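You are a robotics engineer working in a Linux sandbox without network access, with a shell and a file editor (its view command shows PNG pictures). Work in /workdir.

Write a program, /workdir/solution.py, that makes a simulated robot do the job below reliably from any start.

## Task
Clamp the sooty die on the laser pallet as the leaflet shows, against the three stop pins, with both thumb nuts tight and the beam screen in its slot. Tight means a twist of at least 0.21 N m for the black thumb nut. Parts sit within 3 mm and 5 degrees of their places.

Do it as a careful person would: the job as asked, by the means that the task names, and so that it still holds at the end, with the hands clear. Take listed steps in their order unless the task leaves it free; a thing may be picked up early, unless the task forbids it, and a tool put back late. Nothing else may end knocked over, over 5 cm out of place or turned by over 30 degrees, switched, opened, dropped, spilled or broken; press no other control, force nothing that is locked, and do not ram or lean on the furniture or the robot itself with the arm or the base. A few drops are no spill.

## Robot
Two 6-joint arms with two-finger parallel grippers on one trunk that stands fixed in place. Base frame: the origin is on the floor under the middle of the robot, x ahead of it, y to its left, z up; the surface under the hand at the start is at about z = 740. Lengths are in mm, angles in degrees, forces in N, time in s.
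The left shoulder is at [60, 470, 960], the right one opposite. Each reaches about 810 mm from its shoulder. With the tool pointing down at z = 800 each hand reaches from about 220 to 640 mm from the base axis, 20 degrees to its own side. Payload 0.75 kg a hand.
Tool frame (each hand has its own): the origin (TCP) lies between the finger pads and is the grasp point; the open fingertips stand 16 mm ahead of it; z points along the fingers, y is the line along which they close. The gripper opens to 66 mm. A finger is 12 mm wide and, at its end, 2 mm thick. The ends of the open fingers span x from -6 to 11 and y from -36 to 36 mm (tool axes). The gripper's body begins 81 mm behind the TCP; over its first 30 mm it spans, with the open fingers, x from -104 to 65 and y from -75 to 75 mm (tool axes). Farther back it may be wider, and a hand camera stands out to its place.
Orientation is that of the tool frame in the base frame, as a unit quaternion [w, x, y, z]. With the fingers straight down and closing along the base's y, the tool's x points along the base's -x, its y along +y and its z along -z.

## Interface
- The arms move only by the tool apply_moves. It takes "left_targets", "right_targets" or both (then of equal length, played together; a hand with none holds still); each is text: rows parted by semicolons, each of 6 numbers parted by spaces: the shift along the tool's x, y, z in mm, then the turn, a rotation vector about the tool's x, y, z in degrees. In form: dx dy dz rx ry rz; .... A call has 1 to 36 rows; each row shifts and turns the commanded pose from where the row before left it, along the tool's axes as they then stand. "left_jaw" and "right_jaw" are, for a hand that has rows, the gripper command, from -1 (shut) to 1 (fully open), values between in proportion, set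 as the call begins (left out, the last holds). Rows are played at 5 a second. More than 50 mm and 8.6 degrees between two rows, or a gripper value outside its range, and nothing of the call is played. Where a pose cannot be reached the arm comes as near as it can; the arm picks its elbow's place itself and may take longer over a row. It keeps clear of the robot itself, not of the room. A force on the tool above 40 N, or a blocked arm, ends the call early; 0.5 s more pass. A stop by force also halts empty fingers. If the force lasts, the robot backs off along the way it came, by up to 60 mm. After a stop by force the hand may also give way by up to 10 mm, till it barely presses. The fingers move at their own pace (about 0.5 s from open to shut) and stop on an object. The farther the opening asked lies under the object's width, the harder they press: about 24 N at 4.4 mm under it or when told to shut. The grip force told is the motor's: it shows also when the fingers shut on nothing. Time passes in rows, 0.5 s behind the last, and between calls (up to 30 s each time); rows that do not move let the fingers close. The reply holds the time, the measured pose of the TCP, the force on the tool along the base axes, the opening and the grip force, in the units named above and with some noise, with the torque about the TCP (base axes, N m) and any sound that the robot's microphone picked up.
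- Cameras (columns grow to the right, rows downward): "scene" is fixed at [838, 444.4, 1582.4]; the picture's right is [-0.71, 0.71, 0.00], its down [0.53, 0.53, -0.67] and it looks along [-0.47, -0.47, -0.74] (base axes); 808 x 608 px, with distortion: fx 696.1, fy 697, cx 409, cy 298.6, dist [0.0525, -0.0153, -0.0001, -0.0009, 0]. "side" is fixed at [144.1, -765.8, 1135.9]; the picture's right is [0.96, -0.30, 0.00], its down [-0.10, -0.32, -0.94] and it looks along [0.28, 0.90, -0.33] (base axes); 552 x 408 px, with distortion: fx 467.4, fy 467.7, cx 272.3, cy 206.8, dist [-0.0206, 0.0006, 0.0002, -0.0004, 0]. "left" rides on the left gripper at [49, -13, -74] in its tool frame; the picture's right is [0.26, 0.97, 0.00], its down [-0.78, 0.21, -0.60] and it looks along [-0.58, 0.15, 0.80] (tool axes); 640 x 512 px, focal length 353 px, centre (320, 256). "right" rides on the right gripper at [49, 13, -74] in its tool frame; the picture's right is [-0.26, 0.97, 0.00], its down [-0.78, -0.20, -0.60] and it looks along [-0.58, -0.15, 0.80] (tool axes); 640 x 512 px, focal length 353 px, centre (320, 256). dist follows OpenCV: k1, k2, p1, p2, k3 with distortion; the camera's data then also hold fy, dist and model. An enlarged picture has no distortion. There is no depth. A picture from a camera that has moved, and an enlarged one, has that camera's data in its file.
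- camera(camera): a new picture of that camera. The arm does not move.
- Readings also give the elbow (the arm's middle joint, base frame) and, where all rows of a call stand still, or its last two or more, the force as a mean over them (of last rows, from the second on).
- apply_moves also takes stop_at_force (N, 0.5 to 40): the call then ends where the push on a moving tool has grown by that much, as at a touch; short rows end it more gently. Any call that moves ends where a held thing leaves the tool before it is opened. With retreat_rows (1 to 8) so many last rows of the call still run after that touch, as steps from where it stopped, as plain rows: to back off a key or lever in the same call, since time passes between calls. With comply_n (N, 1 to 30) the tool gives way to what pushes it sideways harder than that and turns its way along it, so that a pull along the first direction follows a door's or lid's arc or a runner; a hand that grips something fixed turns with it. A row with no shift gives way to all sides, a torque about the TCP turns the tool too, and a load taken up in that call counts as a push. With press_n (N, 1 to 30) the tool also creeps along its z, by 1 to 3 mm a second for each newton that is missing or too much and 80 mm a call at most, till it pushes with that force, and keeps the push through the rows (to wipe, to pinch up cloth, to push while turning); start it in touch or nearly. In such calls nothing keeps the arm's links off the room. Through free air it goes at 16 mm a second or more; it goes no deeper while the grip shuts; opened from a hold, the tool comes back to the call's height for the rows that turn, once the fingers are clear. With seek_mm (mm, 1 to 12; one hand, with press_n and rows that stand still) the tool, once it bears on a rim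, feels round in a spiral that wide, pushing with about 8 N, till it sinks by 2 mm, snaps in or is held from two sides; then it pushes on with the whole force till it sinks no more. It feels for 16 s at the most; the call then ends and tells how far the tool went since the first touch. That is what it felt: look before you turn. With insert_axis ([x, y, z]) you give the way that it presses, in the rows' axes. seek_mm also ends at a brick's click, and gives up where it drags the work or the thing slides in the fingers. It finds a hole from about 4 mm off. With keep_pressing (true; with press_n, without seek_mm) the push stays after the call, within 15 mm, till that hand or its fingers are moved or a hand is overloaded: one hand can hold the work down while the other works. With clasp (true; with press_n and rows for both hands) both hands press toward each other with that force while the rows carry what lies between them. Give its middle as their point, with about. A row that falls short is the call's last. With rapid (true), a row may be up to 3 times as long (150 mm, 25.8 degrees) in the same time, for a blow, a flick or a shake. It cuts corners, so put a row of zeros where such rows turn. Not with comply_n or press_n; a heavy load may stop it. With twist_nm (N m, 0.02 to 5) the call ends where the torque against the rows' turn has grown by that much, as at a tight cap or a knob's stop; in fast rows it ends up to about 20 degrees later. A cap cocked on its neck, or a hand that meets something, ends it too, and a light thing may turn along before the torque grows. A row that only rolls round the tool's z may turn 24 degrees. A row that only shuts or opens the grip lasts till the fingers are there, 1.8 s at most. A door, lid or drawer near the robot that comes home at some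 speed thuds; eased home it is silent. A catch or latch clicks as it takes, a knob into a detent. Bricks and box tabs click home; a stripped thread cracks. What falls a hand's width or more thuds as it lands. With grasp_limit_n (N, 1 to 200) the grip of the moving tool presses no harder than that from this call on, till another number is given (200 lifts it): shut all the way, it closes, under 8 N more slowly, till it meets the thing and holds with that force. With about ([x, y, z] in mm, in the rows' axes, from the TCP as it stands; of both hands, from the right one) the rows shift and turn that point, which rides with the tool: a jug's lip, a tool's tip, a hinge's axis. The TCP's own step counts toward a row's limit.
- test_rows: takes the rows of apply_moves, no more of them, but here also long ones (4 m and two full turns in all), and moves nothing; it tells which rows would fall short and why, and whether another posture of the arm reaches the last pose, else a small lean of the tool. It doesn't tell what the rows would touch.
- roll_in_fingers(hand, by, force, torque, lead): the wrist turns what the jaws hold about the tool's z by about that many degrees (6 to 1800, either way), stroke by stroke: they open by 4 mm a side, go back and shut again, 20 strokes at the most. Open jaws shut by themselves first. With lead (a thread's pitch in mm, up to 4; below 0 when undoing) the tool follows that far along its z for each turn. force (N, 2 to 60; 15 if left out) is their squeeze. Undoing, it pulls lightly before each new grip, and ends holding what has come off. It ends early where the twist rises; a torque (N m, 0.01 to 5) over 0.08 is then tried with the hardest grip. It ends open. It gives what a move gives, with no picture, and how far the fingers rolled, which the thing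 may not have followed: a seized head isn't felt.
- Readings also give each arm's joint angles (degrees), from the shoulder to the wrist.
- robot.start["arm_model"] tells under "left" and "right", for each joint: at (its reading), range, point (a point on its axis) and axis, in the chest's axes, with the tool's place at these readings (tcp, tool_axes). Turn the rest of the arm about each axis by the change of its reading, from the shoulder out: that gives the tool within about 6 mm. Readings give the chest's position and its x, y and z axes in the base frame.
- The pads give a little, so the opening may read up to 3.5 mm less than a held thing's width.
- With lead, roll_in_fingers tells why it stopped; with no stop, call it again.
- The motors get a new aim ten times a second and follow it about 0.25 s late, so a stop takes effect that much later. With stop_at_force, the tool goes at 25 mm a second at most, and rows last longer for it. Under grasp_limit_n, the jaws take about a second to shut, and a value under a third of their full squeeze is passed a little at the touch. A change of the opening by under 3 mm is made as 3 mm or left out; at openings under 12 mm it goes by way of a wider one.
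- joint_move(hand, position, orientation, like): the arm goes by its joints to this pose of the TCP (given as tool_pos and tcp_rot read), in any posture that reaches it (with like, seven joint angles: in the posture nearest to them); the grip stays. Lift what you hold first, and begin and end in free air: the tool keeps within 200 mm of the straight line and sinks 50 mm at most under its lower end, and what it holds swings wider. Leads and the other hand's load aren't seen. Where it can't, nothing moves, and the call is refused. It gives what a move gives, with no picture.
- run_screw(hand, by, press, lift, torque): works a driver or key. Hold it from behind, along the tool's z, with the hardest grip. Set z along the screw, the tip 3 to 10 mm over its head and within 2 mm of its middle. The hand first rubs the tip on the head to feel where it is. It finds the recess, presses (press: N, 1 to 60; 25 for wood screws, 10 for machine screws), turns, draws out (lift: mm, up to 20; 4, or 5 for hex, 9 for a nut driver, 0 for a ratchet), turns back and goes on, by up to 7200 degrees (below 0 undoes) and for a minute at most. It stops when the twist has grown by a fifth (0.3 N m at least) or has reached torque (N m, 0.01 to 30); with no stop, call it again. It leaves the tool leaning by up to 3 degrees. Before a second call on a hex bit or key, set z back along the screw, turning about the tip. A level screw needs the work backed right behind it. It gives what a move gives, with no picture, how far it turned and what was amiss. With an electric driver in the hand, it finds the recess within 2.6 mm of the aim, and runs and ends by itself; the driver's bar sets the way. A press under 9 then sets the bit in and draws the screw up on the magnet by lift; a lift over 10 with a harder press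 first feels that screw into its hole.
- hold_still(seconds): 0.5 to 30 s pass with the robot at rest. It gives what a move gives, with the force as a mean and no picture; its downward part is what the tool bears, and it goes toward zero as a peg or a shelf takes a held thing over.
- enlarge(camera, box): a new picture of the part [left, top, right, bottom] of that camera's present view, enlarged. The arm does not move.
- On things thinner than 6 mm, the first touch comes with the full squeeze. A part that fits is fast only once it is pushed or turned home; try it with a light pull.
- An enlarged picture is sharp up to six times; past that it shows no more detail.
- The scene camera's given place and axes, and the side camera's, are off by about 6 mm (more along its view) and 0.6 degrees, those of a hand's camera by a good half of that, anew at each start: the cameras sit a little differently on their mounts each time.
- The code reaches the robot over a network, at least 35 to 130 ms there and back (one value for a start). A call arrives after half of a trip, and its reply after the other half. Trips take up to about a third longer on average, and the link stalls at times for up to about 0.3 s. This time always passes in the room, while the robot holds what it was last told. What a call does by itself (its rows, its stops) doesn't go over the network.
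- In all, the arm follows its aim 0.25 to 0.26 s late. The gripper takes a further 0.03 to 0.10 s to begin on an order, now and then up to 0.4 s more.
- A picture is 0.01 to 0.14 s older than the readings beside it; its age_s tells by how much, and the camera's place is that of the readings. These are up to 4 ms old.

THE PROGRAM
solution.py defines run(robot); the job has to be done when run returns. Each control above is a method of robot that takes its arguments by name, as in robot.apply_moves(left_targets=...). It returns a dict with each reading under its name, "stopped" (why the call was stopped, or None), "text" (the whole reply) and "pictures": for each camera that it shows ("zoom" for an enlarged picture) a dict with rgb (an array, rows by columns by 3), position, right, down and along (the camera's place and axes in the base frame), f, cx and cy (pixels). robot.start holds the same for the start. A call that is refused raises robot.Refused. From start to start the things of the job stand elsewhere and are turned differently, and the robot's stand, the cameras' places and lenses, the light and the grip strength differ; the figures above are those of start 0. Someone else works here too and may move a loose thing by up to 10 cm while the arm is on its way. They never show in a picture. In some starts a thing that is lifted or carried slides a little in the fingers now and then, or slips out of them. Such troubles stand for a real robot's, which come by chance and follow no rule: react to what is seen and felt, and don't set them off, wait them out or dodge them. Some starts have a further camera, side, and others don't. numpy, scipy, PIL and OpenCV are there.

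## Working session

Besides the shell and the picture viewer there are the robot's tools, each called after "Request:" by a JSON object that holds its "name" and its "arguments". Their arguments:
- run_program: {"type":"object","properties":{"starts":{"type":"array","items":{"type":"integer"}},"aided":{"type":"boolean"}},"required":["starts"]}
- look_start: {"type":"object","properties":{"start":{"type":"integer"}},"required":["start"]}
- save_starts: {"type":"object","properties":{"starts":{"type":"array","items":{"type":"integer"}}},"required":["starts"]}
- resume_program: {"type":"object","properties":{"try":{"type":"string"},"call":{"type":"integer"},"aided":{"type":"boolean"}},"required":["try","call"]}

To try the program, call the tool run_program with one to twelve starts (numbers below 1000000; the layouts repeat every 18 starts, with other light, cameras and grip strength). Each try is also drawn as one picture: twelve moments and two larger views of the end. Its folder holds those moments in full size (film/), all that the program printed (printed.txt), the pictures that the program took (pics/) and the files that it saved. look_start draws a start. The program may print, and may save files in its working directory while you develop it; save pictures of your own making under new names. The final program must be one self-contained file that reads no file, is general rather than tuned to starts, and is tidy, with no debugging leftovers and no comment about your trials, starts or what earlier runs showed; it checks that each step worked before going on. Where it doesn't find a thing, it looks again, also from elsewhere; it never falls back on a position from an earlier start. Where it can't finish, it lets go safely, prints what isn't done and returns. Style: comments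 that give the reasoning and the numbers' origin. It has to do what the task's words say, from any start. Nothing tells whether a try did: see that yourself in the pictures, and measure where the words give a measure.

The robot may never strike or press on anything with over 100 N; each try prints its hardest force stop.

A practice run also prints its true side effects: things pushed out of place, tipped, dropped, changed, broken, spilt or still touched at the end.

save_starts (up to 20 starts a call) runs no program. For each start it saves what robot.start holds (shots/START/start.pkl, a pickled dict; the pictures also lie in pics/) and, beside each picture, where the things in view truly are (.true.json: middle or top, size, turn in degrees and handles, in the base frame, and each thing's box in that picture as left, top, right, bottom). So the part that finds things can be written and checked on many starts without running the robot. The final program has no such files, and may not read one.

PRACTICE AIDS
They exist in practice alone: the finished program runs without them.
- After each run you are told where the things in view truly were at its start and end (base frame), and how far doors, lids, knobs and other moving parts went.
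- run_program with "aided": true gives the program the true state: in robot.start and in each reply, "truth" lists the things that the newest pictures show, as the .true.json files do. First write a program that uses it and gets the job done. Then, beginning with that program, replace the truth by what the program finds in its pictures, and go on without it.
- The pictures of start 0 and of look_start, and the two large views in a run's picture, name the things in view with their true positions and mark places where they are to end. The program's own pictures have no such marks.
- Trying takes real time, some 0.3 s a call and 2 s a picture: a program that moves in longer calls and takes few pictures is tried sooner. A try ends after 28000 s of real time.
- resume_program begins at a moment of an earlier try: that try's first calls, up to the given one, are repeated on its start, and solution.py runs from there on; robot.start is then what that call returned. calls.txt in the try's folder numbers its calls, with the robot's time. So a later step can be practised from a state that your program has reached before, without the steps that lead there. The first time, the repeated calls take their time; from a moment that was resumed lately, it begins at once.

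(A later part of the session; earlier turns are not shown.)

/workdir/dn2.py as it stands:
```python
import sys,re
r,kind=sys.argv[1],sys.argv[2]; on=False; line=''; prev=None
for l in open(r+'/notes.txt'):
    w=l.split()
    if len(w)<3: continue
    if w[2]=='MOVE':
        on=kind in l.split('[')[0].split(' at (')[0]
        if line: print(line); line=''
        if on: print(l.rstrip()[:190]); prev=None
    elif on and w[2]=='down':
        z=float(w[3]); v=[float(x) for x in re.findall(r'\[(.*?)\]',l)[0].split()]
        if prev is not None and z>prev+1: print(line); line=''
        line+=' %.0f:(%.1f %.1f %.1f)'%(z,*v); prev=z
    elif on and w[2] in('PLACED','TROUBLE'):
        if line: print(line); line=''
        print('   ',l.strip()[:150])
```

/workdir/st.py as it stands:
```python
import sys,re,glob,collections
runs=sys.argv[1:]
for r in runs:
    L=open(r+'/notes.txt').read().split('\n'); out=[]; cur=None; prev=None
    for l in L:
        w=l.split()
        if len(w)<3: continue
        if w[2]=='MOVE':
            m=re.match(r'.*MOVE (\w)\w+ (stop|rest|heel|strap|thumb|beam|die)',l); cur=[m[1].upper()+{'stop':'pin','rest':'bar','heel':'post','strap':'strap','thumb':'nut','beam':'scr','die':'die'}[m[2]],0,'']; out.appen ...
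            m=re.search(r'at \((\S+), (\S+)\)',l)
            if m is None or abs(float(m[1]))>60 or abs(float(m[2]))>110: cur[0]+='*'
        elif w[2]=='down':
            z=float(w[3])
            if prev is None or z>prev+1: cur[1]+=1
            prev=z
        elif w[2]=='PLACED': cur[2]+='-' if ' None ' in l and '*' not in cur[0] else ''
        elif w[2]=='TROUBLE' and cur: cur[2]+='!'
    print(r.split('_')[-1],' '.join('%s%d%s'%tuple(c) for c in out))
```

```bash
cd /workdir; for s in 0 2 3 4 7 8 11 12 13 15 17; do echo "== $s"; python dn2.py runs/016_start$s die | cut -c1-260 | head -14; done
```

```text
== 0
 1048  100 MOVE right die 2.31 the die at (0, 0) on the pallet [ -24.42 -184.01  -11.18] [ 38.1   31.46 106.74  25.5   27.63 -56.16] [ 49.86  54.49  52.48  15.1   58.43 -46.23]
 12:(-0.9 -0.9 13.8) 10:(-1.7 -1.9 9.0) 8:(-1.5 -1.4 9.8) 8:(0.7 1.3 9.7) 8:(2.0 3.5 10.1) 6:(2.6 3.6 9.4) 3:(2.7 3.9 9.1)
 12:(-1.8 -2.6 10.6) 10:(-2.3 -3.3 8.9) 8:(-2.1 -2.9 8.8) 8:(-0.1 -1.3 8.4) 8:(2.4 3.8 10.1) 6:(2.2 3.8 9.7) 3:(2.0 3.5 9.8)
 12:(-2.0 -2.1 14.1) 10:(-1.8 -2.9 8.6) 8:(-1.5 -2.7 8.2) 8:(-1.3 0.2 7.3) 8:(2.2 1.8 8.1) 6:(1.4 0.5 5.3) 3:(0.7 -0.3 0.1) 0:(1.3 1.1 -0.1) -2:(1.4 1.1 -0.1)
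    1205  112 PLACED die None [ 2.04 -2.05  0.13  0.17 -0.07  0.35]
 1206  112 MOVE left die 0.89 the die at (0, 0) on the pallet [ 2.55  2.54 25.13] [ 45.14  43.58  74.23  19.07  47.81 -55.95] [ 45.43  43.65  74.12  19.07  47.86 -56.01]
 12:(-1.4 -2.3 12.7) 10:(-1.5 -2.2 10.3) 8:(-1.6 -2.1 8.2) 8:(-0.1 -0.5 8.3) 8:(1.2 1.3 7.6) 6:(1.9 1.8 5.4) 3:(1.5 0.8 3.6) 0:(0.6 1.2 -0.0) -2:(0.9 1.1 -0.3)
    1280  119 PLACED die None [ 1.94 -0.45  0.07 -0.03  0.14 -0.  ]
 1281  119 MOVE left die 0.89 the die at (0, 0) on the pallet [ 0.95  2.44 25.07] [ 45.24  43.52  74.38  19.17  47.85 -56.32] [ 45.42  43.73  73.99  19.07  47.97 -56.04]
 12:(-2.1 -1.4 12.4) 10:(-2.3 -1.0 10.2) 8:(-1.1 -1.9 8.7) 8:(-0.4 -0.2 7.7) 8:(1.2 1.2 8.2) 6:(0.3 1.9 5.7) 3:(1.3 1.5 3.6) 0:(0.9 1.2 1.1) -2:(1.0 1.3 -0.2)
    1347  124 PLACED die None [ 2.13 -0.35  0.03 -0.02  0.15 -0.08]
 1347  124 MOVE left die 0.89 the die at (0, 0) on the pallet [ 0.85  2.63 25.03] [ 45.23  43.5   74.41  19.18  47.85 -56.42] [ 45.43  43.73  73.97  19.05  47.98 -56.01]
 12:(-0.8 -1.5 12.0) 10:(-1.3 -0.0 8.1) 8:(-1.7 -0.6 8.3) 8:(0.7 -0.7 8.7) 8:(1.5 0.3 8.4) 6:(2.0 1.2 7.5) 3:(2.2 1.2 4.0) 0:(2.4 1.2 2.6) -2:(2.6 1.1 -0.4)
    1409  130 PLACED die None [ 2.15 -1.2   0.04 -0.07  0.17  0.  ]
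== 2
 1170  116 MOVE right die 3.40 the die at (0, 0) on the pallet [ -34.19 -249.48  -11.18] [28.26 38.97 89.79 -1.1  60.62  9.37] [ 45.67  59.23  42.1    4.85  71.27 135.14]
 12:(-1.3 -3.4 9.7) 10:(-1.6 -3.7 8.9) 8:(0.3 -1.6 8.1) 8:(0.5 -0.9 5.6) 8:(1.4 0.3 5.4) 6:(1.3 0.1 4.5) 3:(1.6 0.5 2.3) 0:(1.8 1.0 2.6) -2:(2.0 1.0 -0.2)
    1258  123 PLACED die the die at (0, 0) on the pallet [ 0.66 -1.51  0.29  0.45 -0.06  0.07]
== 3
  880   96 MOVE right die 6.76 the die at (-124, -10) on the pallet [ -29.72 -227.84  -11.18] [ 47.95  41.99  83.6   -8.62  60.5  -37.15] [  68.94   54.6    58.37   -8.12   57.62 -136.96]
 1:(-0.6 -0.4 1.3) -1:(0.4 1.3 1.3) -3:(0.8 1.9 1.1) -6:(0.9 1.9 1.1)
    957  101 PLACED die None [ 1.6  -0.31  1.38  0.3   0.27  0.01]
  957  101 MOVE left die 0.09 the die at (0, 0) on the pallet [-122.46   -9.47  -11.18] [ 57.22  38.29  90.15   3.82  53.12 -94.79] [ 44.81  45.63  67.69   4.04  67.99 132.66]
 12:(-1.7 -1.2 13.4) 10:(-2.1 -1.4 11.2) 8:(-1.6 -1.6 9.7) 8:(-2.2 0.6 4.9) 8:(1.0 1.1 8.1) 6:(0.3 2.1 5.4) 3:(1.5 0.7 4.6) 0:(0.3 1.9 1.1) -2:(1.7 0.3 0.7) -4:(2.2 -0.2 0.3) -7:(2.1 -0.3 0.5)
    1067  107 PLACED die the die at (0, 0) on the pallet [-0.82 -1.12  0.54  0.14 -0.03  0.37]
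== 4
 1170  111 MOVE right die 8.51 the die at (-124, 0) on the pallet [ -29.87 -228.05  -11.18] [ 32.98  38.47  92.28  25.9   41.62 -73.54] [ 58.46  56.94  55.06  13.47  52.22 -36.65]
 1:(0.4 0.4 2.8) -1:(-0.0 -0.4 -0.3)
    1235  117 PLACED die None [-1.    0.53 -0.31 -0.11 -0.66  0.37]
 1235  117 MOVE left die 0.82 the die at (0, 0) on the pallet [-124.53   -1.    -11.18] [ 52.34  41.13  84.65   1.2   55.42 142.05] [ 42.18  54.69  50.21   1.18  76.34 131.63]
 12:(-0.4 -2.6 13.9) 10:(-1.6 -2.1 10.4) 8:(-1.1 -2.5 9.4) 8:(-0.2 0.1 4.2) 8:(1.1 2.3 5.1) 6:(2.3 1.3 6.3) 3:(1.5 0.9 3.4) 0:(2.1 0.7 1.2) -2:(1.8 1.1 0.5) -4:(1.9 1.0 0.4) -7:(2.2 0.8 0.5)
    1313  122 PLACED die None [ 0.31 -1.72  0.84 -0.21 -0.11 -0.05]
 1313  122 MOVE left die 1.58 the die at (0, 0) on the pallet [ 2.22  0.81 25.84] [ 36.93  46.31  68.74  20.48  55.52 -63.65] [ 37.08  46.15  69.24  20.52  55.14 -63.58]
 12:(-2.3 -1.9 12.2) 10:(-2.7 -1.0 9.3) 8:(-3.1 -1.6 7.3) 8:(-1.7 -0.1 7.0) 8:(0.2 1.3 7.3) 6:(0.6 1.8 4.5) 3:(0.5 2.0 2.7) 0:(1.0 1.4 0.5) -2:(1.2 0.9 0.0) -4:(1.4 0.3 -0.1)
    1394  129 PLACED die None [ 0.55 -1.63  0.06  0.1   0.15  0.06]
 1394  129 MOVE left die 1.58 the die at (0, 0) on the pallet [ 2.13  1.05 25.06] [ 36.95  46.38  68.75  20.49  55.46 -63.63] [ 37.1   46.2   69.11  20.51  55.26 -63.61]
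 12:(-2.1 -1.0 12.7) 10:(-1.8 -1.9 10.4) 8:(-1.9 -1.6 9.5) 8:(-1.1 0.2 7.2) 8:(1.6 1.4 7.4) 6:(1.2 1.5 6.7) 3:(1.1 1.1 3.5) 0:(1.1 0.6 0.7) -2:(1.3 0.6 -0.3)
    1466  136 PLACED die None [ 0.57 -1.81  0.17  0.04  0.13 -0.18]
 1467  136 MOVE left die 1.62 the die at (0, 0) on the pallet [ 2.31  1.07 25.17] [ 36.91  46.47  68.58  20.55  55.6  -63.86] [ 37.09  46.24  69.08  20.55  55.25 -63.59]
 12:(-2.1 -0.0 12.3) 10:(-1.2 -1.0 10.9) 8:(-1.8 -1.1 7.4) 8:(-0.8 -0.6 7.2) 8:(2.1 0.5 9.3) 6:(1.9 0.9 5.6) 3:(1.5 0.7 5.3) 0:(1.5 0.7 1.0) -2:(1.2 0.7 -0.2)
== 7
  815   84 MOVE right die 27.02 the die at (-40, -250) on the pallet [ -29.71 -228.31  -11.18] [  15.47   40.16  106.8    78.28   50.29 -139.47] [19.32 50.73 69.43 31.06 89.51 38.01]
    830   86 TROUBLE the die lies otherwise than thought
  835   89 MOVE right die 8.63 the die at (-124, 0) on the pallet [ -30.19 -228.75  -11.18] [ 37.54  42.25  82.6   -7.53  62.6  129.33] [60.7  53.12 60.75 -4.46 58.66 30.7 ]
 1:(-0.2 -0.7 0.5) -1:(-0.3 -0.7 -0.4)
    913   94 PLACED die None [-1.63 -0.62 -0.31 -0.58  0.75 -0.07]
  914   95 MOVE left die 2.08 the die at (0, 0) on the pallet [-125.1    -1.35  -11.18] [ 63.83  49.4   70.39 -22.18  64.39 106.98] [ 41.33  52.34  56.77  17.8   59.34 -53.64]
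 12:(-1.0 -1.6 11.6) 10:(-2.7 -0.6 7.3) 8:(-1.2 -2.3 9.3) 8:(0.7 -1.1 9.3) 8:(0.8 -0.5 9.0) 6:(1.6 1.3 5.8) 3:(1.5 1.9 2.0) 0:(1.8 0.6 0.9) -2:(1.6 1.1 -0.3)
    992  100 PLACED die None [ 1.26 -1.7   0.24  0.06  0.1  -0.27]
  992  100 MOVE left die 5.49 the die at (0, 0) on the pallet [ 2.2   1.76 25.24] [ 41.13  52.54  56.38  17.87  59.65 -54.05] [ 41.36  52.38  56.73  17.8   59.32 -53.59]
 12:(-0.8 -1.2 11.1) 10:(-1.0 -1.4 10.5) 8:(-0.9 -1.6 7.4) 8:(0.2 -0.8 6.9) 8:(-0.0 1.7 7.2) 6:(1.4 1.0 7.0) 3:(1.1 1.3 2.0) 0:(1.8 0.7 1.9) -2:(1.7 0.3 -0.1)
    1074  107 PLACED die None [ 0.73 -1.9   0.3   0.02  0.09 -0.24]
 1075  107 MOVE left die 5.63 the die at (0, 0) on the pallet [ 2.4   1.23 25.3 ] [ 38.44  49.14  66.13  31.37  50.23 -66.48] [ 38.66  48.89  66.7   31.4   49.74 -66.23]
 12:(-1.7 -0.6 12.1) 10:(-2.5 -0.3 9.1) 8:(-2.5 -0.4 8.8) 8:(-0.5 1.0 6.9) 8:(0.4 2.7 7.2) 6:(0.9 2.5 4.8) 3:(1.2 1.5 4.0) 0:(0.8 2.3 0.8) -2:(1.4 0.4 -0.4)
    1161  114 PLACED die None [ 0.59 -1.9   0.12  0.01  0.12  0.01]
== 8
  910  103 MOVE right die 9.95 the die at (-40, -180) on the pallet [ -29.35 -228.91  -11.18] [ 47.22  44.4   77.94   1.39  59.87 -43.47] [ 51.62  49.38  67.94   1.53  64.88 -99.29]
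 1:(-0.0 0.9 3.0) -1:(-0.6 0.2 0.7) -3:(-0.6 0.3 0.6) -6:(-0.4 0.4 0.6)
    980  109 PLACED die None [ 0.03  0.94  0.89 -0.09 -0.08 -0.17]
  980  109 MOVE left die 4.43 the die at (0, 0) on the pallet [ -40.49 -180.8   -11.18] [ 62.96  50.15  71.37 -26.21  35.82  51.18] [ 32.48  32.54  98.61  42.85  40.39 -89.32]
 12:(-1.7 -1.6 12.2) 10:(-0.7 -1.9 10.1) 8:(-1.9 -2.6 7.8) 8:(-0.2 0.7 7.2) 8:(2.5 0.8 8.6) 6:(1.2 0.5 4.6) 3:(1.4 0.1 4.0) 0:(1.5 0.4 0.2) -2:(1.8 0.3 0.1) -4:(1.9 0.1 -0.0)
    1084  116 PLACED die None [ 0.37 -1.87  0.17 -0.17  0.05 -0.32]
 1085  117 MOVE left die 0.00 the die at (0, 0) on the pallet [ 2.37  0.87 25.17] [ 42.61  40.34  77.69   1.32  62.67 -48.7 ] [ 42.39  38.75  80.76   0.92  60.52 131.59]
 12:(-1.4 -1.7 11.4) 10:(-1.0 -2.1 10.0) 8:(-0.2 -2.8 8.8) 8:(0.6 -0.9 7.3) 8:(2.1 1.3 7.0) 6:(2.0 0.1 7.2) 3:(1.1 0.8 2.7) 0:(1.1 0.8 0.8) -2:(1.1 0.8 0.3) -4:(1.6 0.3 0.3) -7:(2.6 -0.6 0.2)
    1190  124 PLACED die None [-0.85 -1.9   0.5   0.33 -0.   -0.16]
 1190  125 MOVE left die 0.00 the die at (0, 0) on the pallet [ 2.4  -0.35 25.5 ] [ 42.32  39.05  80.08   0.91  60.99 131.39] [ 42.4   38.75  80.75   0.91  60.62 131.62]
 12:(-1.4 -1.2 11.7) 10:(-1.3 -3.2 10.5) 8:(-1.2 -1.8 8.7) 8:(0.9 0.4 6.8) 8:(2.0 1.3 6.7) 6:(2.5 1.0 6.0) 3:(1.2 0.8 2.6) 0:(1.7 0.3 2.3) -2:(1.9 0.0 0.1) -4:(2.1 0.0 0.1) -7:(2.2 -0.2 0.1)
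    1263  131 PLACED die None [-0.59 -1.93  0.42  0.28  0.04  0.18]
 1263  131 MOVE left die 0.00 the die at (0, 0) on the pallet [ 2.43 -0.09 25.42] [ 42.3   39.08  80.03   0.87  61.03 131.72] [ 42.4   38.8   80.65   0.87  60.69 131.63]
 12:(-1.6 -2.3 12.8) 10:(-2.1 -2.0 9.7) 8:(-2.5 -1.4 7.7) 8:(0.0 -0.2 8.4) 8:(1.9 -0.1 9.0) 6:(1.0 0.6 6.1) 3:(0.8 1.6 3.2) 0:(0.9 1.4 1.0) -2:(2.0 0.4 0.1) -4:(2.3 0.3 0.1) -7:(2.4 0.2 0.0)
== 11
 1211  127 MOVE right die 6.55 the die at (0, 0) on the pallet [ -39.12 -304.47  -11.18] [  13.47   32.31  109.39   46.96   44.16 -114.33] [ 43.17  60.31  44.21  25.62  58.78 -56.54]
 12:(-1.6 -2.0 12.6) 10:(-1.2 -1.8 8.9) 8:(-1.6 -2.2 5.9) 8:(-0.4 -0.9 4.9) 8:(1.0 0.9 4.2) 6:(1.0 1.3 5.9) 3:(0.1 0.1 0.0) 0:(0.5 0.3 0.2) -2:(1.5 0.9 0.6) -4:(1.9 1.3 0.6) -7:(2.2 2.3 0.5)
    1304  132 PLACED die None [ 1.85 -2.01  0.16  0.17  0.01 -0.25]
 1304  132 MOVE left die 4.68 the die at (0, 0) on the pallet [ 2.51  2.35 25.16] [ 42.47  51.05  59.97  15.82  54.33 -58.45] [ 42.78  50.96  60.19  15.71  54.05 -57.9 ]
 12:(-2.6 0.4 10.4) 10:(-2.5 0.3 9.7) 8:(-2.0 -0.2 9.6) 8:(-1.2 0.8 7.2) 8:(2.5 1.7 8.6) 6:(0.1 0.9 6.4) 3:(0.3 1.0 4.3) 0:(1.3 0.6 2.6) -2:(1.2 0.9 0.2) -4:(2.1 0.3 -0.0)
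    1398  139 PLACED die None [ 1.85 -1.67  0.2   0.13  0.1  -0.24]
 1399  140 MOVE left die 4.67 the die at (0, 0) on the pallet [ 2.17  2.35 25.2 ] [ 42.5   51.03  60.02  15.82  54.3  -58.45] [ 42.78  51.    60.12  15.71  54.09 -57.93]
 12:(-1.5 -1.3 13.7) 10:(-1.5 -1.2 10.1) 8:(-1.3 -1.0 8.8) 8:(-0.3 -0.4 6.6) 8:(1.6 1.7 6.6) 6:(1.8 1.5 6.8) 3:(1.6 1.1 3.2) 0:(1.5 0.9 1.8) -2:(1.7 0.7 -0.1)
    1480  148 PLACED die None [ 1.93 -1.3   0.14  0.08  0.11  0.11]
 1480  148 MOVE left die 4.64 the die at (0, 0) on the pallet [ 1.8   2.43 25.14] [ 42.56  50.92  60.24  15.75  54.09 -58.07] [ 42.79  51.03  60.04  15.71  54.13 -57.91]
 12:(-0.7 -2.3 13.6) 10:(-1.8 -1.4 10.0) 8:(-1.9 -0.5 5.9) 8:(-0.3 -0.2 8.2) 8:(1.5 2.1 7.6) 6:(-0.1 1.9 3.3) 3:(0.2 1.6 3.2) 0:(0.7 1.0 0.3) -2:(1.7 0.2 -0.2)
    1552  155 PLACED die None [ 1.12 -1.7   0.13  0.11  0.14 -0.09]
 1552  155 MOVE left die 4.45 the die at (0, 0) on the pallet [ 2.2   1.62 25.13] [ 39.77  47.56  69.57  29.66  45.   -71.27] [ 39.99  47.43  69.86  29.66  44.73 -71.05]
 12:(-3.4 1.2 10.8) 10:(-4.2 1.1 8.3) 8:(-3.5 1.4 5.7) 8:(-0.6 1.6 6.2) 8:(0.5 2.5 7.0) 6:(-1.1 2.9 3.6) 3:(-0.8 2.0 1.9) 0:(0.2 1.3 0.6) -2:(1.3 0.5 0.3) -4:(1.9 -0.0 0.1) -7:(1.8 -0.1 0.1)
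== 12
  867   92 MOVE right die 10.39 the die at (-201, -60) on the pallet [ -27.48 -279.4   -11.18] [  27.8    42.01   82.74   -2.03   56.3  -117.79] [ 59.54  48.26  72.91  -1.91  60.11 -30.59]
 1:(1.0 0.8 2.5) -1:(1.2 0.6 1.1) -3:(1.3 0.8 1.0) -6:(1.3 0.8 1.0)
    928   97 PLACED die None [ 0.74 -1.43  0.52  0.15  0.1  -0.1 ]
  928   97 MOVE left die 4.68 the die at (0, 0) on the pallet [-199.57  -59.26  -23.18] [ 55.29  44.91  86.07  36.23  30.93 -64.34] [ 35.34  60.26  44.19  28.04  62.57 -66.04]
 12:(-3.4 0.1 10.9) 10:(-1.4 -0.5 11.0) 8:(-1.2 -0.9 10.9) 8:(0.1 0.4 8.8) 8:(1.5 1.0 9.6) 6:(1.2 0.5 9.1) 3:(-0.5 1.4 3.1) 0:(0.8 1.3 2.4) -2:(0.7 1.5 -0.0)
    1019  104 PLACED die None [ 2.94 -0.56  0.07  0.05  0.17 -0.19]
 1023  107 MOVE left die 13.06 the die at (0, 0) on the pallet [ 1.06  3.44 25.07] [ 35.09  60.08  44.58  28.22  62.57 -66.53] [ 35.38  60.41  43.93  28.02  62.63 -65.89]
 12:(-2.0 -1.0 14.2) 10:(-1.2 -1.8 13.6) 8:(-1.4 -1.5 11.6) 8:(-0.3 0.4 8.7) 8:(3.4 1.0 11.0) 6:(2.8 1.3 10.3) 3:(3.0 1.1 10.2)
 12:(-1.0 -1.2 16.4) 10:(-0.4 -1.0 15.0) 8:(-0.9 -0.7 9.2) 8:(0.6 0.8 9.0) 8:(0.8 1.0 9.1) 6:(0.8 0.8 8.0) 3:(0.7 0.4 6.0) 0:(1.1 0.3 2.5) -2:(0.2 1.1 0.4) -4:(0.2 1.0 0.2) -7:(0.9 0.5 0.4)
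    1159  117 PLACED die the die at (0, 0) on the pallet [ 1.24 -0.97  0.23 -0.04  0.21 -0.39]
== 13
  823   96 MOVE right die 11.96 the die at (-40, -240) on the pallet [ -30.13 -228.21  -11.18] [ 45.22  38.6   90.06  -2.66  51.8  -43.91] [44.2  36.52 94.2  -2.38 49.83 44.86]
 1:(-0.2 0.9 0.9) -1:(-0.3 0.8 0.8) -3:(-0.2 0.8 0.8) -6:(-0.0 0.8 0.7)
    902  101 PLACED die None [-0.16  0.73  1.02 -0.18  0.05 -0.11]
  902  101 MOVE right die 6.47 the die at (0, 0) on the pallet [ -40.16 -239.27  -11.18] [ 55.36  30.95 112.46 -57.01  30.29 102.8 ] [ 51.69  59.91  45.    20.43  53.7  -47.81]
 12:(-1.1 -1.5 11.8) 10:(-0.9 -1.8 11.4) 8:(-0.5 -2.1 8.1) 8:(0.6 -0.3 8.2) 8:(1.6 1.2 7.7) 6:(1.5 1.3 7.9) 3:(0.5 -0.2 0.2) 0:(0.7 0.3 0.5) -2:(1.9 1.8 0.4) -4:(2.5 2.3 0.4) -7:(2.7 2.6 0.5)
    983  106 PLACED die None [ 2.11 -1.58  0.16  0.03 -0.08  0.22]
  984  106 MOVE left die 0.00 the die at (0, 0) on the pallet [ 2.08  2.61 25.16] [ 46.07  45.01  68.94   0.9   65.7  136.15] [ 46.35  45.12  68.77   0.9   65.77 136.21]
 12:(-1.8 -3.2 12.8) 10:(-1.0 -2.2 11.1) 8:(-1.2 -1.9 9.3) 8:(0.0 0.3 7.4) 8:(2.4 2.2 7.5) 6:(1.0 1.3 5.5) 3:(1.6 0.7 3.8) 0:(1.3 1.3 0.6) -2:(2.4 -0.1 0.7) -4:(2.7 -0.6 0.3) -7:(2.6 -0.7 0.2)
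    1081  114 PLACED die None [-0.23 -1.76  0.42  0.22 -0.01 -0.06]
 1082  115 MOVE left die 0.00 the die at (0, 0) on the pallet [ 2.26  0.27 25.42] [ 46.24  45.33  68.32   0.83  65.99 136.1 ] [ 46.36  45.09  68.88   0.83  65.68 136.29]
 12:(-1.1 -1.9 12.7) 10:(-1.5 -1.2 9.7) 8:(-0.8 -2.2 9.6) 8:(0.8 -1.3 8.3) 8:(1.1 1.8 7.2) 6:(1.9 0.7 7.4) 3:(1.7 1.2 2.4) 0:(1.4 1.1 1.9) -2:(2.2 -0.1 0.5) -4:(2.4 -0.4 0.2) -7:(2.6 -0.7 0.1)
    1159  122 PLACED die None [-0.48 -2.07  0.87 -0.25 -0.17  0.05]
 1159  122 MOVE left die 0.00 the die at (0, 0) on the pallet [ 2.57  0.02 25.87] [ 46.23  45.35  68.16   0.84  66.14 136.21] [ 46.36  45.07  68.89   0.84  65.69 136.29]
 12:(-1.8 -1.1 12.9) 10:(-2.4 -0.5 9.9) 8:(-0.8 -2.2 7.9) 8:(1.0 -0.1 7.7) 8:(0.8 1.9 6.1) 6:(1.7 1.5 5.5) 3:(2.1 0.6 2.8) 0:(1.4 1.1 0.5) -2:(1.4 1.2 0.4) -4:(1.6 0.9 0.3) -7:(1.9 0.5 0.2)
== 15
  825   90 MOVE right die 8.30 the die at (-201, -80) on the pallet [ -47.81 -216.34  -11.18] [ 38.73  50.12  66.15   0.15  65.27 -58.44] [ 60.49  52.42  63.92   0.19  65.27 -24.8 ]
 1:(-0.0 -0.1 1.0) -1:(0.1 0.1 1.0) -3:(0.1 0.3 1.2) -6:(0.6 1.2 1.1)
    890   96 PLACED die None [0.59 0.5  0.8  0.17 0.19 0.15]
  890   96 MOVE left die 2.43 the die at (0, 0) on the pallet [-201.5   -79.41  -23.18] [ 56.5   43.77  84.9   16.44  38.83 -46.59] [ 34.77  56.56  48.64  16.11  67.11 -61.44]
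 12:(0.3 -2.0 13.6) 10:(-0.6 -1.3 10.5) 8:(-1.4 -1.2 8.3) 8:(0.6 -0.8 8.2) 8:(0.4 0.8 8.0) 6:(3.2 -0.5 8.8) 3:(1.3 0.9 3.1) 0:(1.9 0.9 -0.1) -2:(1.8 0.7 -0.1)
    960  101 PLACED die None [ 1.42 -1.29  0.18  0.17  0.13 -0.01]
  960  101 MOVE left die 6.47 the die at (0, 0) on the pallet [ 1.79  1.92 25.18] [ 34.67  56.98  48.17  16.11  67.14 -61.54] [ 34.86  56.91  48.34  16.09  66.98 -61.38]
 12:(-1.8 -0.8 13.2) 10:(-1.6 -0.9 12.2) 8:(-1.0 -0.6 8.1) 8:(-1.1 1.4 5.7) 8:(1.4 2.2 6.9) 6:(1.1 2.3 4.6) 3:(0.8 2.3 4.6) 0:(0.7 2.1 0.1) -2:(2.1 1.3 -0.0)
    1035  108 PLACED die None [ 1.62 -1.5   0.18  0.11  0.14  0.02]
 1041  111 MOVE left die 6.54 the die at (0, 0) on the pallet [ 2.    2.12 25.18] [ 34.64  57.1   47.94  16.12  67.32 -61.55] [ 34.85  57.02  48.13  16.1   67.15 -61.38]
 12:(-1.8 -0.7 11.3) 10:(-1.3 -0.9 10.9) 8:(-1.0 -1.8 9.4) 8:(0.8 0.7 9.1) 8:(1.4 1.2 9.4) 6:(1.6 1.2 9.4) 3:(2.2 1.1 4.4) 0:(1.1 1.7 1.8) -2:(2.3 0.8 -0.0)
    1118  118 PLACED die None [ 1.16 -1.68  0.13  0.11  0.11 -0.14]
 1119  118 MOVE left die 6.31 the die at (0, 0) on the pallet [ 2.18  1.66 25.13] [ 31.7   53.39  57.89  28.78  58.97 -72.81] [ 31.9   53.15  58.39  28.81  58.57 -72.63]
 12:(-1.1 -1.1 13.3) 10:(-2.6 -0.7 9.4) 8:(-2.4 -0.9 9.3) 8:(-0.6 0.7 6.3) 8:(1.9 2.5 7.2) 6:(0.8 1.7 5.7) 3:(1.4 1.9 3.5) 0:(1.3 1.4 1.0) -2:(1.6 0.6 -0.1)
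== 17
 1179  124 MOVE right die 0.26 the die at (0, 0) on the pallet [  -9.51 -183.26  -11.18] [ 31.08  32.02 102.86   0.77  47.58 -86.67] [ 47.09  49.48  60.26   0.64  72.72 -41.57]
 12:(-1.2 -1.4 13.3) 10:(-1.8 -1.7 8.9) 8:(-1.6 -1.9 8.5) 8:(1.4 1.1 9.4) 8:(2.8 2.3 9.5) 6:(3.1 2.6 9.2) 3:(3.2 2.6 9.2)
 12:(-2.0 -2.0 11.8) 10:(-1.9 -2.3 10.0) 8:(-1.8 -2.2 9.0) 8:(-0.6 -0.7 7.2) 8:(2.4 2.5 10.3) 6:(2.6 2.4 9.3) 3:(2.6 2.3 9.6)
 12:(-1.0 -0.9 12.6) 10:(-0.8 -1.1 11.8) 8:(-0.5 -0.7 11.6) 8:(-0.2 -0.2 9.4) 8:(2.0 1.9 9.7) 6:(2.8 2.8 9.4) 3:(2.9 2.9 9.3)
 12:(-2.2 -2.2 11.9) 10:(-2.0 -2.2 11.5) 8:(-2.0 -2.1 8.2) 8:(-0.6 -1.4 7.3) 8:(1.8 2.0 7.3) 6:(1.8 1.4 6.4) 3:(0.8 0.6 3.0) 0:(0.9 0.5 0.3) -2:(1.7 1.3 0.1) -4:(1.8 1.4 0.1) -7:(2.0 1.5 0.1)
    1374  135 PLACED die the die at (0, 0) on the pallet [ 0.53 -0.98  0.55  0.63 -0.12  0.14]
```

```bash
cd /workdir; python st.py runs/016_start{0,1,2,3,4,7,8,11,12,13,15,17}; for s in 0 2 3 7 8 12 13 17; do echo "== $s"; python dn2.py runs/016_start$s "beam screen" | cut -c1-300 | head -16; done
```

```text
start0 Lpin1 Lpin1 Lpin1 Lbar1 Lbar6! Lbar3 Rdie3- Ldie1- Ldie1- Ldie1- Ldie1 Lpost1 Lpost1 Lstrap1 Rstrap1 Lnut1 Lnut1 Rscr0! Rscr1
start1 Lpin1 Lpin1 Lpin2 Lbar1 Lbar1 Ldie5! Ldie0! Ldie1- Ldie1- Ldie1 Lpost1 Lpost1 Lstrap1 Rstrap1 Lnut1 Lnut0! Lnut0! Lnut1!!
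start2 Lpin1 Lpin2 Lpin*0! Lpin1 Lbar2 Lbar*1 Lbar*1 Rbar5 Rdie1 Lpost1 Lpost*1 Rpost1 Rstrap1 Rstrap2 Lnut1 Rnut1! Rscr1
start3 Lpin1 Lpin2 Lpin1 Lbar3 Lbar1 Rdie*1 Ldie1 Lpost1 Lpost1 Lstrap1 Rstrap1 Lnut1 Lnut1 Rscr0! Rscr1- Lscr0! Lscr6! Lscr0! Lscr0! Lscr0! Lscr0! Lscr0! Lscr0!
start4 Lpin1 Lpin1 Lpin*1 Lpin1 Lbar1 Lbar6! Lbar6 Rdie*1 Ldie1- Ldie1- Ldie1- Ldie1- Ldie1- Ldie1- Ldie1- Ldie2- Ldie1- Ldie1- Ldie1- Ldie1- Ldie1- Ldie1- Ldie1-
start7 Lpin1 Lpin1 Lpin1 Lbar1 Lbar0! Lbar1 Rdie*0! Rdie*1 Ldie1- Ldie1- Ldie1- Ldie1- Ldie1- Ldie1- Ldie1- Ldie2- Ldie1- Ldie1- Ldie2 Lpost1 Lpost2 Lstrap1 Rstrap1 Lnut1 Lnut*1 Lnut1 Rscr0! Rscr2
start8 Lpin1 Lpin1 Lpin1 Lbar1 Lbar0! Lbar*1! Lbar*1 Lbar1 Rdie*1 Ldie1- Ldie1- Ldie1- Ldie1- Ldie1 Lpost1 Lpost1 Lstrap1 Lstrap1 Lnut1 Lnut1 Lscr0! Lscr5- Lscr0! Lscr1
start11 Lpin1 Lpin1 Lpin*1 Lpin1 Lbar1 Lbar6! Lbar2 Rdie1- Ldie1- Ldie1- Ldie1- Ldie1- Ldie1- Ldie1- Ldie1- Ldie1- Ldie1- Ldie1- Ldie1- Ldie1- Ldie1- Ldie1- Ldie1-
start12 Lpin1 Lpin1 Lpin*1 Lpin1 Lbar2 Lbar1 Rdie*1 Ldie1- Ldie2 Lpost0!! Lpost1 Lpost*1 Rpost1 Rstrap*1 Lstrap1 Rstrap1 Lnut1 Rnut0! Rnut1 Rscr*0! Rscr*0 Lscr1!!!
start13 Lpin1 Lpin1 Lpin1 Lbar1 Lbar0! Lbar1 Rdie*1 Rdie1- Ldie1- Ldie1- Ldie1 Lpost2 Lpost*1 Rpost1 Lstrap1 Rstrap1 Lnut1 Lnut1!! Rscr0! Rscr0! Rscr5! Rscr0! Rscr0! Rscr0! Rscr0! Rscr0! Rscr0! Rscr0! Rscr0! Rscr0! Rscr0! Rscr0! Rscr0! Rscr0! Rscr*0! Rscr*0! Rscr*0!
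start15 Lpin1 Lpin1 Lpin1 Lbar2 Lbar3 Rdie*1 Ldie1- Ldie1- Ldie1- Ldie1- Ldie1- Ldie1- Ldie1- Ldie1- Ldie1- Ldie1- Ldie1 Lpost1 Lpost2 Lstrap*1 Lstrap1 Rstrap1 Lnut1 Lnut2!!!
start17 Lpin1 Lpin*1 Rpin1 Lpin*0! Lpin2 Lbar6! Lbar2 Lbar*1 Rbar1 Rdie4 Lpost1 Lpost*1 Rpost1 Rstrap1 Rstrap1 Lnut1 Rnut1
== 0
 2603  193 MOVE right beam screen 1.74 the beam screen at (52, 0) on the pallet [  48.47 -228.52   14.67] [ 42.99  52.97  54.09 -14.32  86.74 135.17] [ 43.02  54.41  49.61  16.42  63.07 -52.
    2618  195 TROUBLE the beam screen lies otherwise than thought
 2618  195 MOVE right beam screen 2.73 the beam screen at (52, 0) on the pallet [  48.45 -225.18   18.46] [ 23.    33.02  95.22  39.74  46.51 -93.4 ] [ 43.88  58.    45.39  25.48  57.55 -56.
 13:(-0.5 2.6 10.7) 11:(-0.1 3.5 10.2) 9:(0.1 4.1 10.1) 8:(-0.7 -0.1 4.3) 8:(-1.4 -2.3 6.5) 8:(-0.6 -2.5 9.2) 8:(-0.1 -2.8 7.5) 8:(-0.2 -2.8 7.9) 6:(0.1 -1.9 5.7) 4:(0.1 -2.5 3.0) 2:(-0.5 -1.9 2.0) -1:(0.1 -1.5 1.7) -4:(0.6 -0.4 0.8) -6:(0.5 0.3 0.0)
    2716  200 PLACED beam screen the beam screen at (52, 0) on the pallet [ 0.52 -0.01 -1.02 -0.83 -0.08  0.3 ]
== 2
 2605  192 MOVE right beam screen 1.99 the beam screen at (52, 0) on the pallet [  47.55 -228.98   14.67] [ 14.53  35.27  88.52  21.78  53.27 -88.22] [ 37.22  55.94  46.95  14.86  65.38 -57.
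 13:(-0.5 3.1 12.4) 11:(0.3 4.4 13.0) 9:(-0.2 5.1 10.6) 8:(-0.7 3.1 9.2) 8:(-1.4 2.0 9.1) 8:(-1.3 1.5 9.8) 8:(-1.0 1.2 9.7) 8:(-0.8 1.1 9.8) 6:(-0.3 1.1 7.3) 4:(-0.5 0.9 6.4) 2:(-0.4 0.9 4.2) -1:(-0.4 0.8 1.8) -4:(-0.4 0.8 1.5) -6:(0.2 1.4 0.6)
    2702  197 PLACED beam screen the beam screen at (52, 0) on the pallet [ 0.37  0.   -0.52 -1.13  0.03  0.06]
== 3
 2382  169 MOVE right beam screen 3.08 the beam screen at (52, 0) on the pallet [  47.86 -228.66   14.67] [ 23.49  32.57  97.04  39.49  43.47 -93.53] [ 44.7   57.56  46.45  24.27  54.96 -54.
    2394  170 TROUBLE the beam screen lies otherwise than thought
 2394  171 MOVE right beam screen 3.88 the beam screen at (52, 0) on the pallet [  47.24 -234.36   20.37] [ 22.99  31.46  97.99  39.38  43.73 -93.34] [ 44.76  57.63  46.38  24.25  54.93 -54.
 13:(-0.6 1.0 8.6) 11:(-0.7 1.2 8.9) 9:(0.2 2.5 7.6) 8:(-0.9 -0.0 3.2) 8:(-1.6 -2.4 3.4) 8:(-1.0 -4.1 8.0) 8:(-0.8 -4.2 6.7) 8:(-0.7 -4.1 6.9) 6:(-0.7 -2.4 5.0) 4:(-0.5 -2.1 4.5) 2:(-0.5 -2.0 4.5) -1:(0.3 -0.9 3.9) -4:(0.5 -2.2 0.7) -6:(0.9 -0.9 0.2)
    2472  177 PLACED beam screen None [ 1.29 -0.01  5.9  -1.1  -6.6   0.37]
 2472  177 MOVE left beam screen 0.63 the beam screen at (52, 0) on the pallet [52.01  1.29 28.9 ] [ 41.01  51.76  51.34   5.84  75.38 -51.3 ] [ 38.78  48.92  58.44  12.37  67.99 -56.28]
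    2488  178 TROUBLE the beam screen lies otherwise than thought
 2488  179 MOVE left beam screen 0.52 the beam screen at (52, 0) on the pallet [50.73  9.65 38.45] [ 40.66  51.79  49.38   5.41  79.29 -51.44] [ 38.82  49.1   58.07  12.31  68.19 -56.26]
 13:(0.6 4.2 13.7) 11:(2.1 2.6 13.6) 9:(1.6 3.1 13.0) 8:(1.7 2.0 11.5) 8:(2.0 -0.0 11.2) 8:(0.8 -3.6 10.9) 8:(1.6 -4.1 14.7)
 13:(0.8 2.8 12.6) 11:(1.2 2.7 12.2) 9:(1.3 2.5 12.2) 8:(2.4 0.7 12.3) 8:(3.0 -2.6 12.2) 8:(0.4 -4.0 9.0) 8:(0.8 -4.4 13.0) 8:(2.0 -5.5 15.8)
 13:(1.5 2.3 12.9) 11:(0.9 1.2 13.2) 9:(1.1 1.0 13.1) 8:(1.8 -2.7 12.3) 8:(3.0 -6.0 12.2) 8:(0.3 -7.0 9.6) 8:(0.3 -7.2 13.9)
 13:(1.0 2.6 14.7) 11:(0.8 2.8 12.7) 9:(1.2 2.9 10.0) 8:(1.6 0.1 10.1) 8:(1.1 -3.7 10.1) 8:(-0.5 -2.3 9.5) 8:(0.5 -2.7 13.4) 8:(1.0 -3.4 14.8)
 13:(-1.8 4.6 9.2) 11:(-1.2 3.9 9.3) 9:(-0.5 3.0 6.7) 8:(-1.7 0.7 7.1) 8:(-2.6 -3.1 7.0) 8:(-3.5 -4.1 3.6) 8:(-3.0 -4.6 5.3) 8:(-3.0 -5.4 4.5) 6:(-3.1 -4.8 4.7) 4:(-3.1 -5.0 4.9) 1:(-2.8 -5.2 4.9) -1:(-2.6 -6.1 4.8)
 7:(3.6 4.6 21.1)
    2803  194 TROUBLE the beam screen at (52, 0) on the pallet does not go in
 2804  195 MOVE left beam screen 8.61 the beam screen at (52, 0) on the pallet [52.28 -0.15 58.61] [ 38.02  45.44  53.19  14.3   75.66 125.91] [ 37.98  47.88  57.46  15.28  69.13 123.12]
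== 7
 4711  265 MOVE right beam screen 4.31 the beam screen at (52, 0) on the pallet [  47.65 -228.96   14.67] [  11.     39.74   87.87   51.44   56.7  -112.61] [ 34.06  57.48  50.53  42.38  55.6
    4732  266 TROUBLE the beam screen lies otherwise than thought
 4732  267 MOVE right beam screen 4.41 the beam screen at (52, 0) on the pallet [  47.44 -233.07   14.67] [  10.6    39.41   88.26   51.49   56.58 -112.84] [ 34.09  57.62  50.16  42.25  55.7
 13:(0.1 3.8 14.1) 11:(-1.2 2.4 8.8) 9:(-0.8 2.9 8.4) 8:(-0.9 3.5 8.4) 8:(-2.1 1.6 8.3) 8:(-1.8 0.9 8.9) 8:(-1.4 0.1 11.2) 8:(-1.4 0.1 11.4) 6:(-0.9 0.6 10.9) 4:(0.0 0.9 10.4)
 13:(-0.7 3.8 11.3) 11:(0.1 4.1 10.2) 9:(0.3 3.8 9.1) 8:(-0.3 2.0 7.5) 8:(-1.0 1.0 7.4) 8:(-0.1 0.0 9.0) 8:(0.0 -0.2 9.2) 8:(-0.1 -0.4 9.6) 6:(0.1 -0.3 9.6) 4:(0.2 -0.1 8.5) 2:(-0.0 -0.1 4.5) -1:(-0.2 0.0 0.1) -4:(0.2 0.0 -0.7)
    4949  275 PLACED beam screen the beam screen at (52, 0) on the pallet [ 1.17  0.   -1.65 -1.55  0.85  0.28]
== 8
 2639  198 MOVE left beam screen 6.72 the beam screen at (52, 0) on the pallet [  47.96 -228.63   14.67] [ 44.31  61.5   43.79  37.9   51.21 -64.31] [  22.91   35.84   93.44   54.79   48.25 
    2652  199 TROUBLE the beam screen lies otherwise than thought
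 2653  199 MOVE left beam screen 5.86 the beam screen at (52, 0) on the pallet [  47.68 -221.82   19.35] [ 44.95  61.05  39.74  25.44  59.9  -54.39] [ 24.62  34.35  91.39  39.16  48.48 -91.0
 13:(-2.1 5.7 9.6) 11:(-1.9 5.9 9.3) 9:(-1.1 6.6 7.0) 8:(1.0 6.0 7.1) 8:(2.4 4.3 7.4) 8:(3.4 0.0 10.6) 8:(4.3 -2.1 14.3)
 13:(-0.5 4.6 10.8) 11:(-0.4 3.9 10.8) 9:(0.0 4.0 7.7) 8:(0.5 3.0 4.7) 8:(0.2 -2.2 6.0) 8:(0.6 -1.5 6.4) 8:(1.5 -1.6 9.6) 8:(4.3 -3.1 12.0) 6:(5.4 -4.5 12.7)
 13:(-0.6 4.5 12.6) 11:(1.2 2.8 11.9) 9:(0.8 2.9 9.7) 8:(0.1 1.9 5.4) 8:(0.1 -1.9 5.0) 8:(-0.5 -1.3 6.2) 8:(0.9 -2.7 10.5) 8:(1.2 -8.5 13.4) 6:(1.8 -8.8 13.7)
 13:(0.9 2.8 13.1) 11:(0.7 2.5 10.4) 9:(0.6 2.4 9.4) 8:(0.8 0.0 6.7) 8:(0.3 -3.5 6.1) 8:(-0.2 -3.4 7.2) 8:(0.9 -3.8 9.7) 8:(1.5 -4.2 12.8) 6:(3.5 -4.4 12.7)
 13:(0.2 3.4 12.8) 11:(-0.5 3.6 12.1) 9:(0.1 3.0 10.3) 9:(-0.5 1.2 7.5) 9:(-0.0 -2.7 7.5) 8:(-0.6 -3.0 7.3) 8:(-1.3 -4.0 8.5) 8:(-0.8 -4.4 9.8) 7:(-2.2 -3.2 6.1) 4:(-0.9 -1.9 3.3) 2:(-0.8 -1.9 0.7) -1:(-0.0 -2.1 0.2) -3:(1.5 -2.2 0.4) -6:(1.8 -2.7 0.8)
    3041  214 PLACED beam screen None [-7.65 -0.01  6.14 -1.09  6.89 -0.01]
 3041  214 MOVE left beam screen 0.27 the beam screen at (52, 0) on the pallet [52.01 -7.65 29.14] [ 40.35  45.86  62.48  -2.31  73.02 130.67] [ 41.62  50.44  55.34  -6.64  81.14 132.51]
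    3063  217 TROUBLE the beam screen lies otherwise than thought
 3063  217 MOVE left beam screen 0.87 the beam screen at (52, 0) on the pallet [ 53.09 -11.92  32.58] [ 38.94  45.97  62.29  -2.79  75.83 -50.27] [ 38.21  44.24  67.5    9.77  62.45 123.69]
 13:(-2.1 3.7 11.3) 11:(-0.2 3.1 11.0) 9:(0.1 3.1 9.7) 8:(0.2 1.8 6.8) 8:(0.1 -0.5 7.2) 8:(0.2 -0.1 6.0) 8:(0.9 -0.6 7.5) 8:(0.6 -0.5 7.3) 6:(1.0 -0.7 6.6) 4:(0.1 -1.0 3.8) 2:(0.3 -0.7 0.7) -1:(0.1 -0.8 -1.6)
    3193  224 PLACED beam screen the beam screen at (52, 0) on the pallet [-0.85  0.01 -1.11 -0.64 -0.39  0.21]
== 12
 4094  412 MOVE right beam screen 15.74 None [  47.66 -228.96   14.67] [  11.32   48.36   70.68   43.73   62.63 -101.75] [ 42.73  23.05  92.49  41.17  45.28 -73.95]
    4108  413 TROUBLE the beam screen lies otherwise than thought
 4108  414 MOVE right beam screen 15.87 None [  47.41 -234.73   19.33] [  10.72   47.46   71.54   43.73   62.87 -101.88] [ 42.74  23.08  92.48  41.19  45.27 -73.95]
 4161  418 MOVE left beam screen 6.45 the beam screen at (52, 0) on the pallet [-141.36  -29.16  131.19] [ 38.96  22.06  99.1   63.09  43.81 -94.6 ] [ 24.41  61.8   46.94  53.99  61.77 -90.1
 13:(-0.5 3.8 11.8) 11:(0.0 3.0 11.6) 9:(-0.7 3.4 8.9) 8:(-0.5 1.4 8.7) 8:(-0.0 -0.8 8.4) 8:(-0.1 -0.9 7.8) 8:(0.4 -0.9 5.8) 8:(-0.6 -1.0 5.0) 6:(-0.6 -1.4 4.7) 4:(-0.3 -1.1 4.6) 2:(0.6 -1.0 3.2) -1:(1.1 -1.1 1.3) -4:(1.0 -1.1 1.3) -6:(1.9 -1.3 1.1)
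    4284  424 PLACED beam screen the beam screen at (52, 0) on the pallet [-0.86 -0.02 -0.41 -0.18  0.11 -0.25]
    4284  425 TROUBLE the left hand finds no free way
    4285  425 TROUBLE the left hand finds no free way
    4285  425 TROUBLE the left hand finds no free way
== 13
 2634  198 MOVE right beam screen 4.08 the beam screen at (52, 0) on the pallet [  47.89 -228.7    14.67] [  22.34   35.33   96.74   53.01   47.01 -106.51] [ 44.01  58.19  49.28  35.48  49.9
    2655  201 TROUBLE the beam screen lies otherwise than thought
 2655  201 MOVE right beam screen 4.34 the beam screen at (52, 0) on the pallet [  47.06 -233.99   14.67] [  20.28   34.27   98.91   53.31   47.6  -108.47] [ 43.06  55.82  53.99  37.07  48.7
    2663  202 TROUBLE the beam screen lies otherwise than thought
 2663  202 MOVE right beam screen 4.13 the beam screen at (52, 0) on the pallet [  46.86 -237.61   19.16] [  21.76   34.23   97.83   52.84   47.28 -106.25] [ 44.2   58.74  48.14  35.1   50.3
 13:(1.8 3.4 14.1) 11:(2.1 4.2 14.1) 9:(2.3 4.7 14.1) 8:(1.9 3.1 13.9) 8:(1.7 -1.3 14.0)
 13:(1.2 3.8 14.5) 11:(1.4 4.8 14.3) 9:(2.4 6.1 14.3) 8:(1.1 3.8 14.1)
 13:(1.2 4.8 14.0) 11:(1.5 5.1 14.0) 9:(1.5 5.3 13.9) 8:(0.2 3.0 14.0) 8:(-0.3 1.9 14.1)
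 13:(1.5 4.5 14.4) 11:(1.5 4.6 14.5) 9:(1.7 4.9 14.5) 9:(1.1 2.5 14.6)
 15:(2.8 3.3 17.1) 13:(2.8 3.7 17.1) 11:(2.9 3.8 17.1)
    2920  216 TROUBLE the beam screen is not seen in the fingers
 2923  216 MOVE right beam screen 4.84 the beam screen at (52, 0) on the pallet [52.83 -3.1  50.72] [ 42.13  50.27  61.7   45.34  41.73 -68.68] [ 43.06  55.09  57.14  42.51  43.36 -68.76]
    2960  219 TROUBLE the beam screen is not seen in the fingers
 2963  219 MOVE right beam screen 3.31 the beam screen at (52, 0) on the pallet [55.66 -2.58 58.83] [ 41.8   48.62  65.39  51.06  38.28 -70.9 ] [ 43.05  55.03  57.18  42.56  43.32 -68.72]
    3001  222 TROUBLE the beam screen is not seen in the fingers
 3003  222 MOVE right beam screen 2.76 the beam screen at (52, 0) on the pallet [57.56 -2.29 59.73] [ 41.7   48.66  65.27  51.28  38.13 -70.76] [ 43.03  54.91  57.42  42.67  43.16 -68.79]
== 17
```

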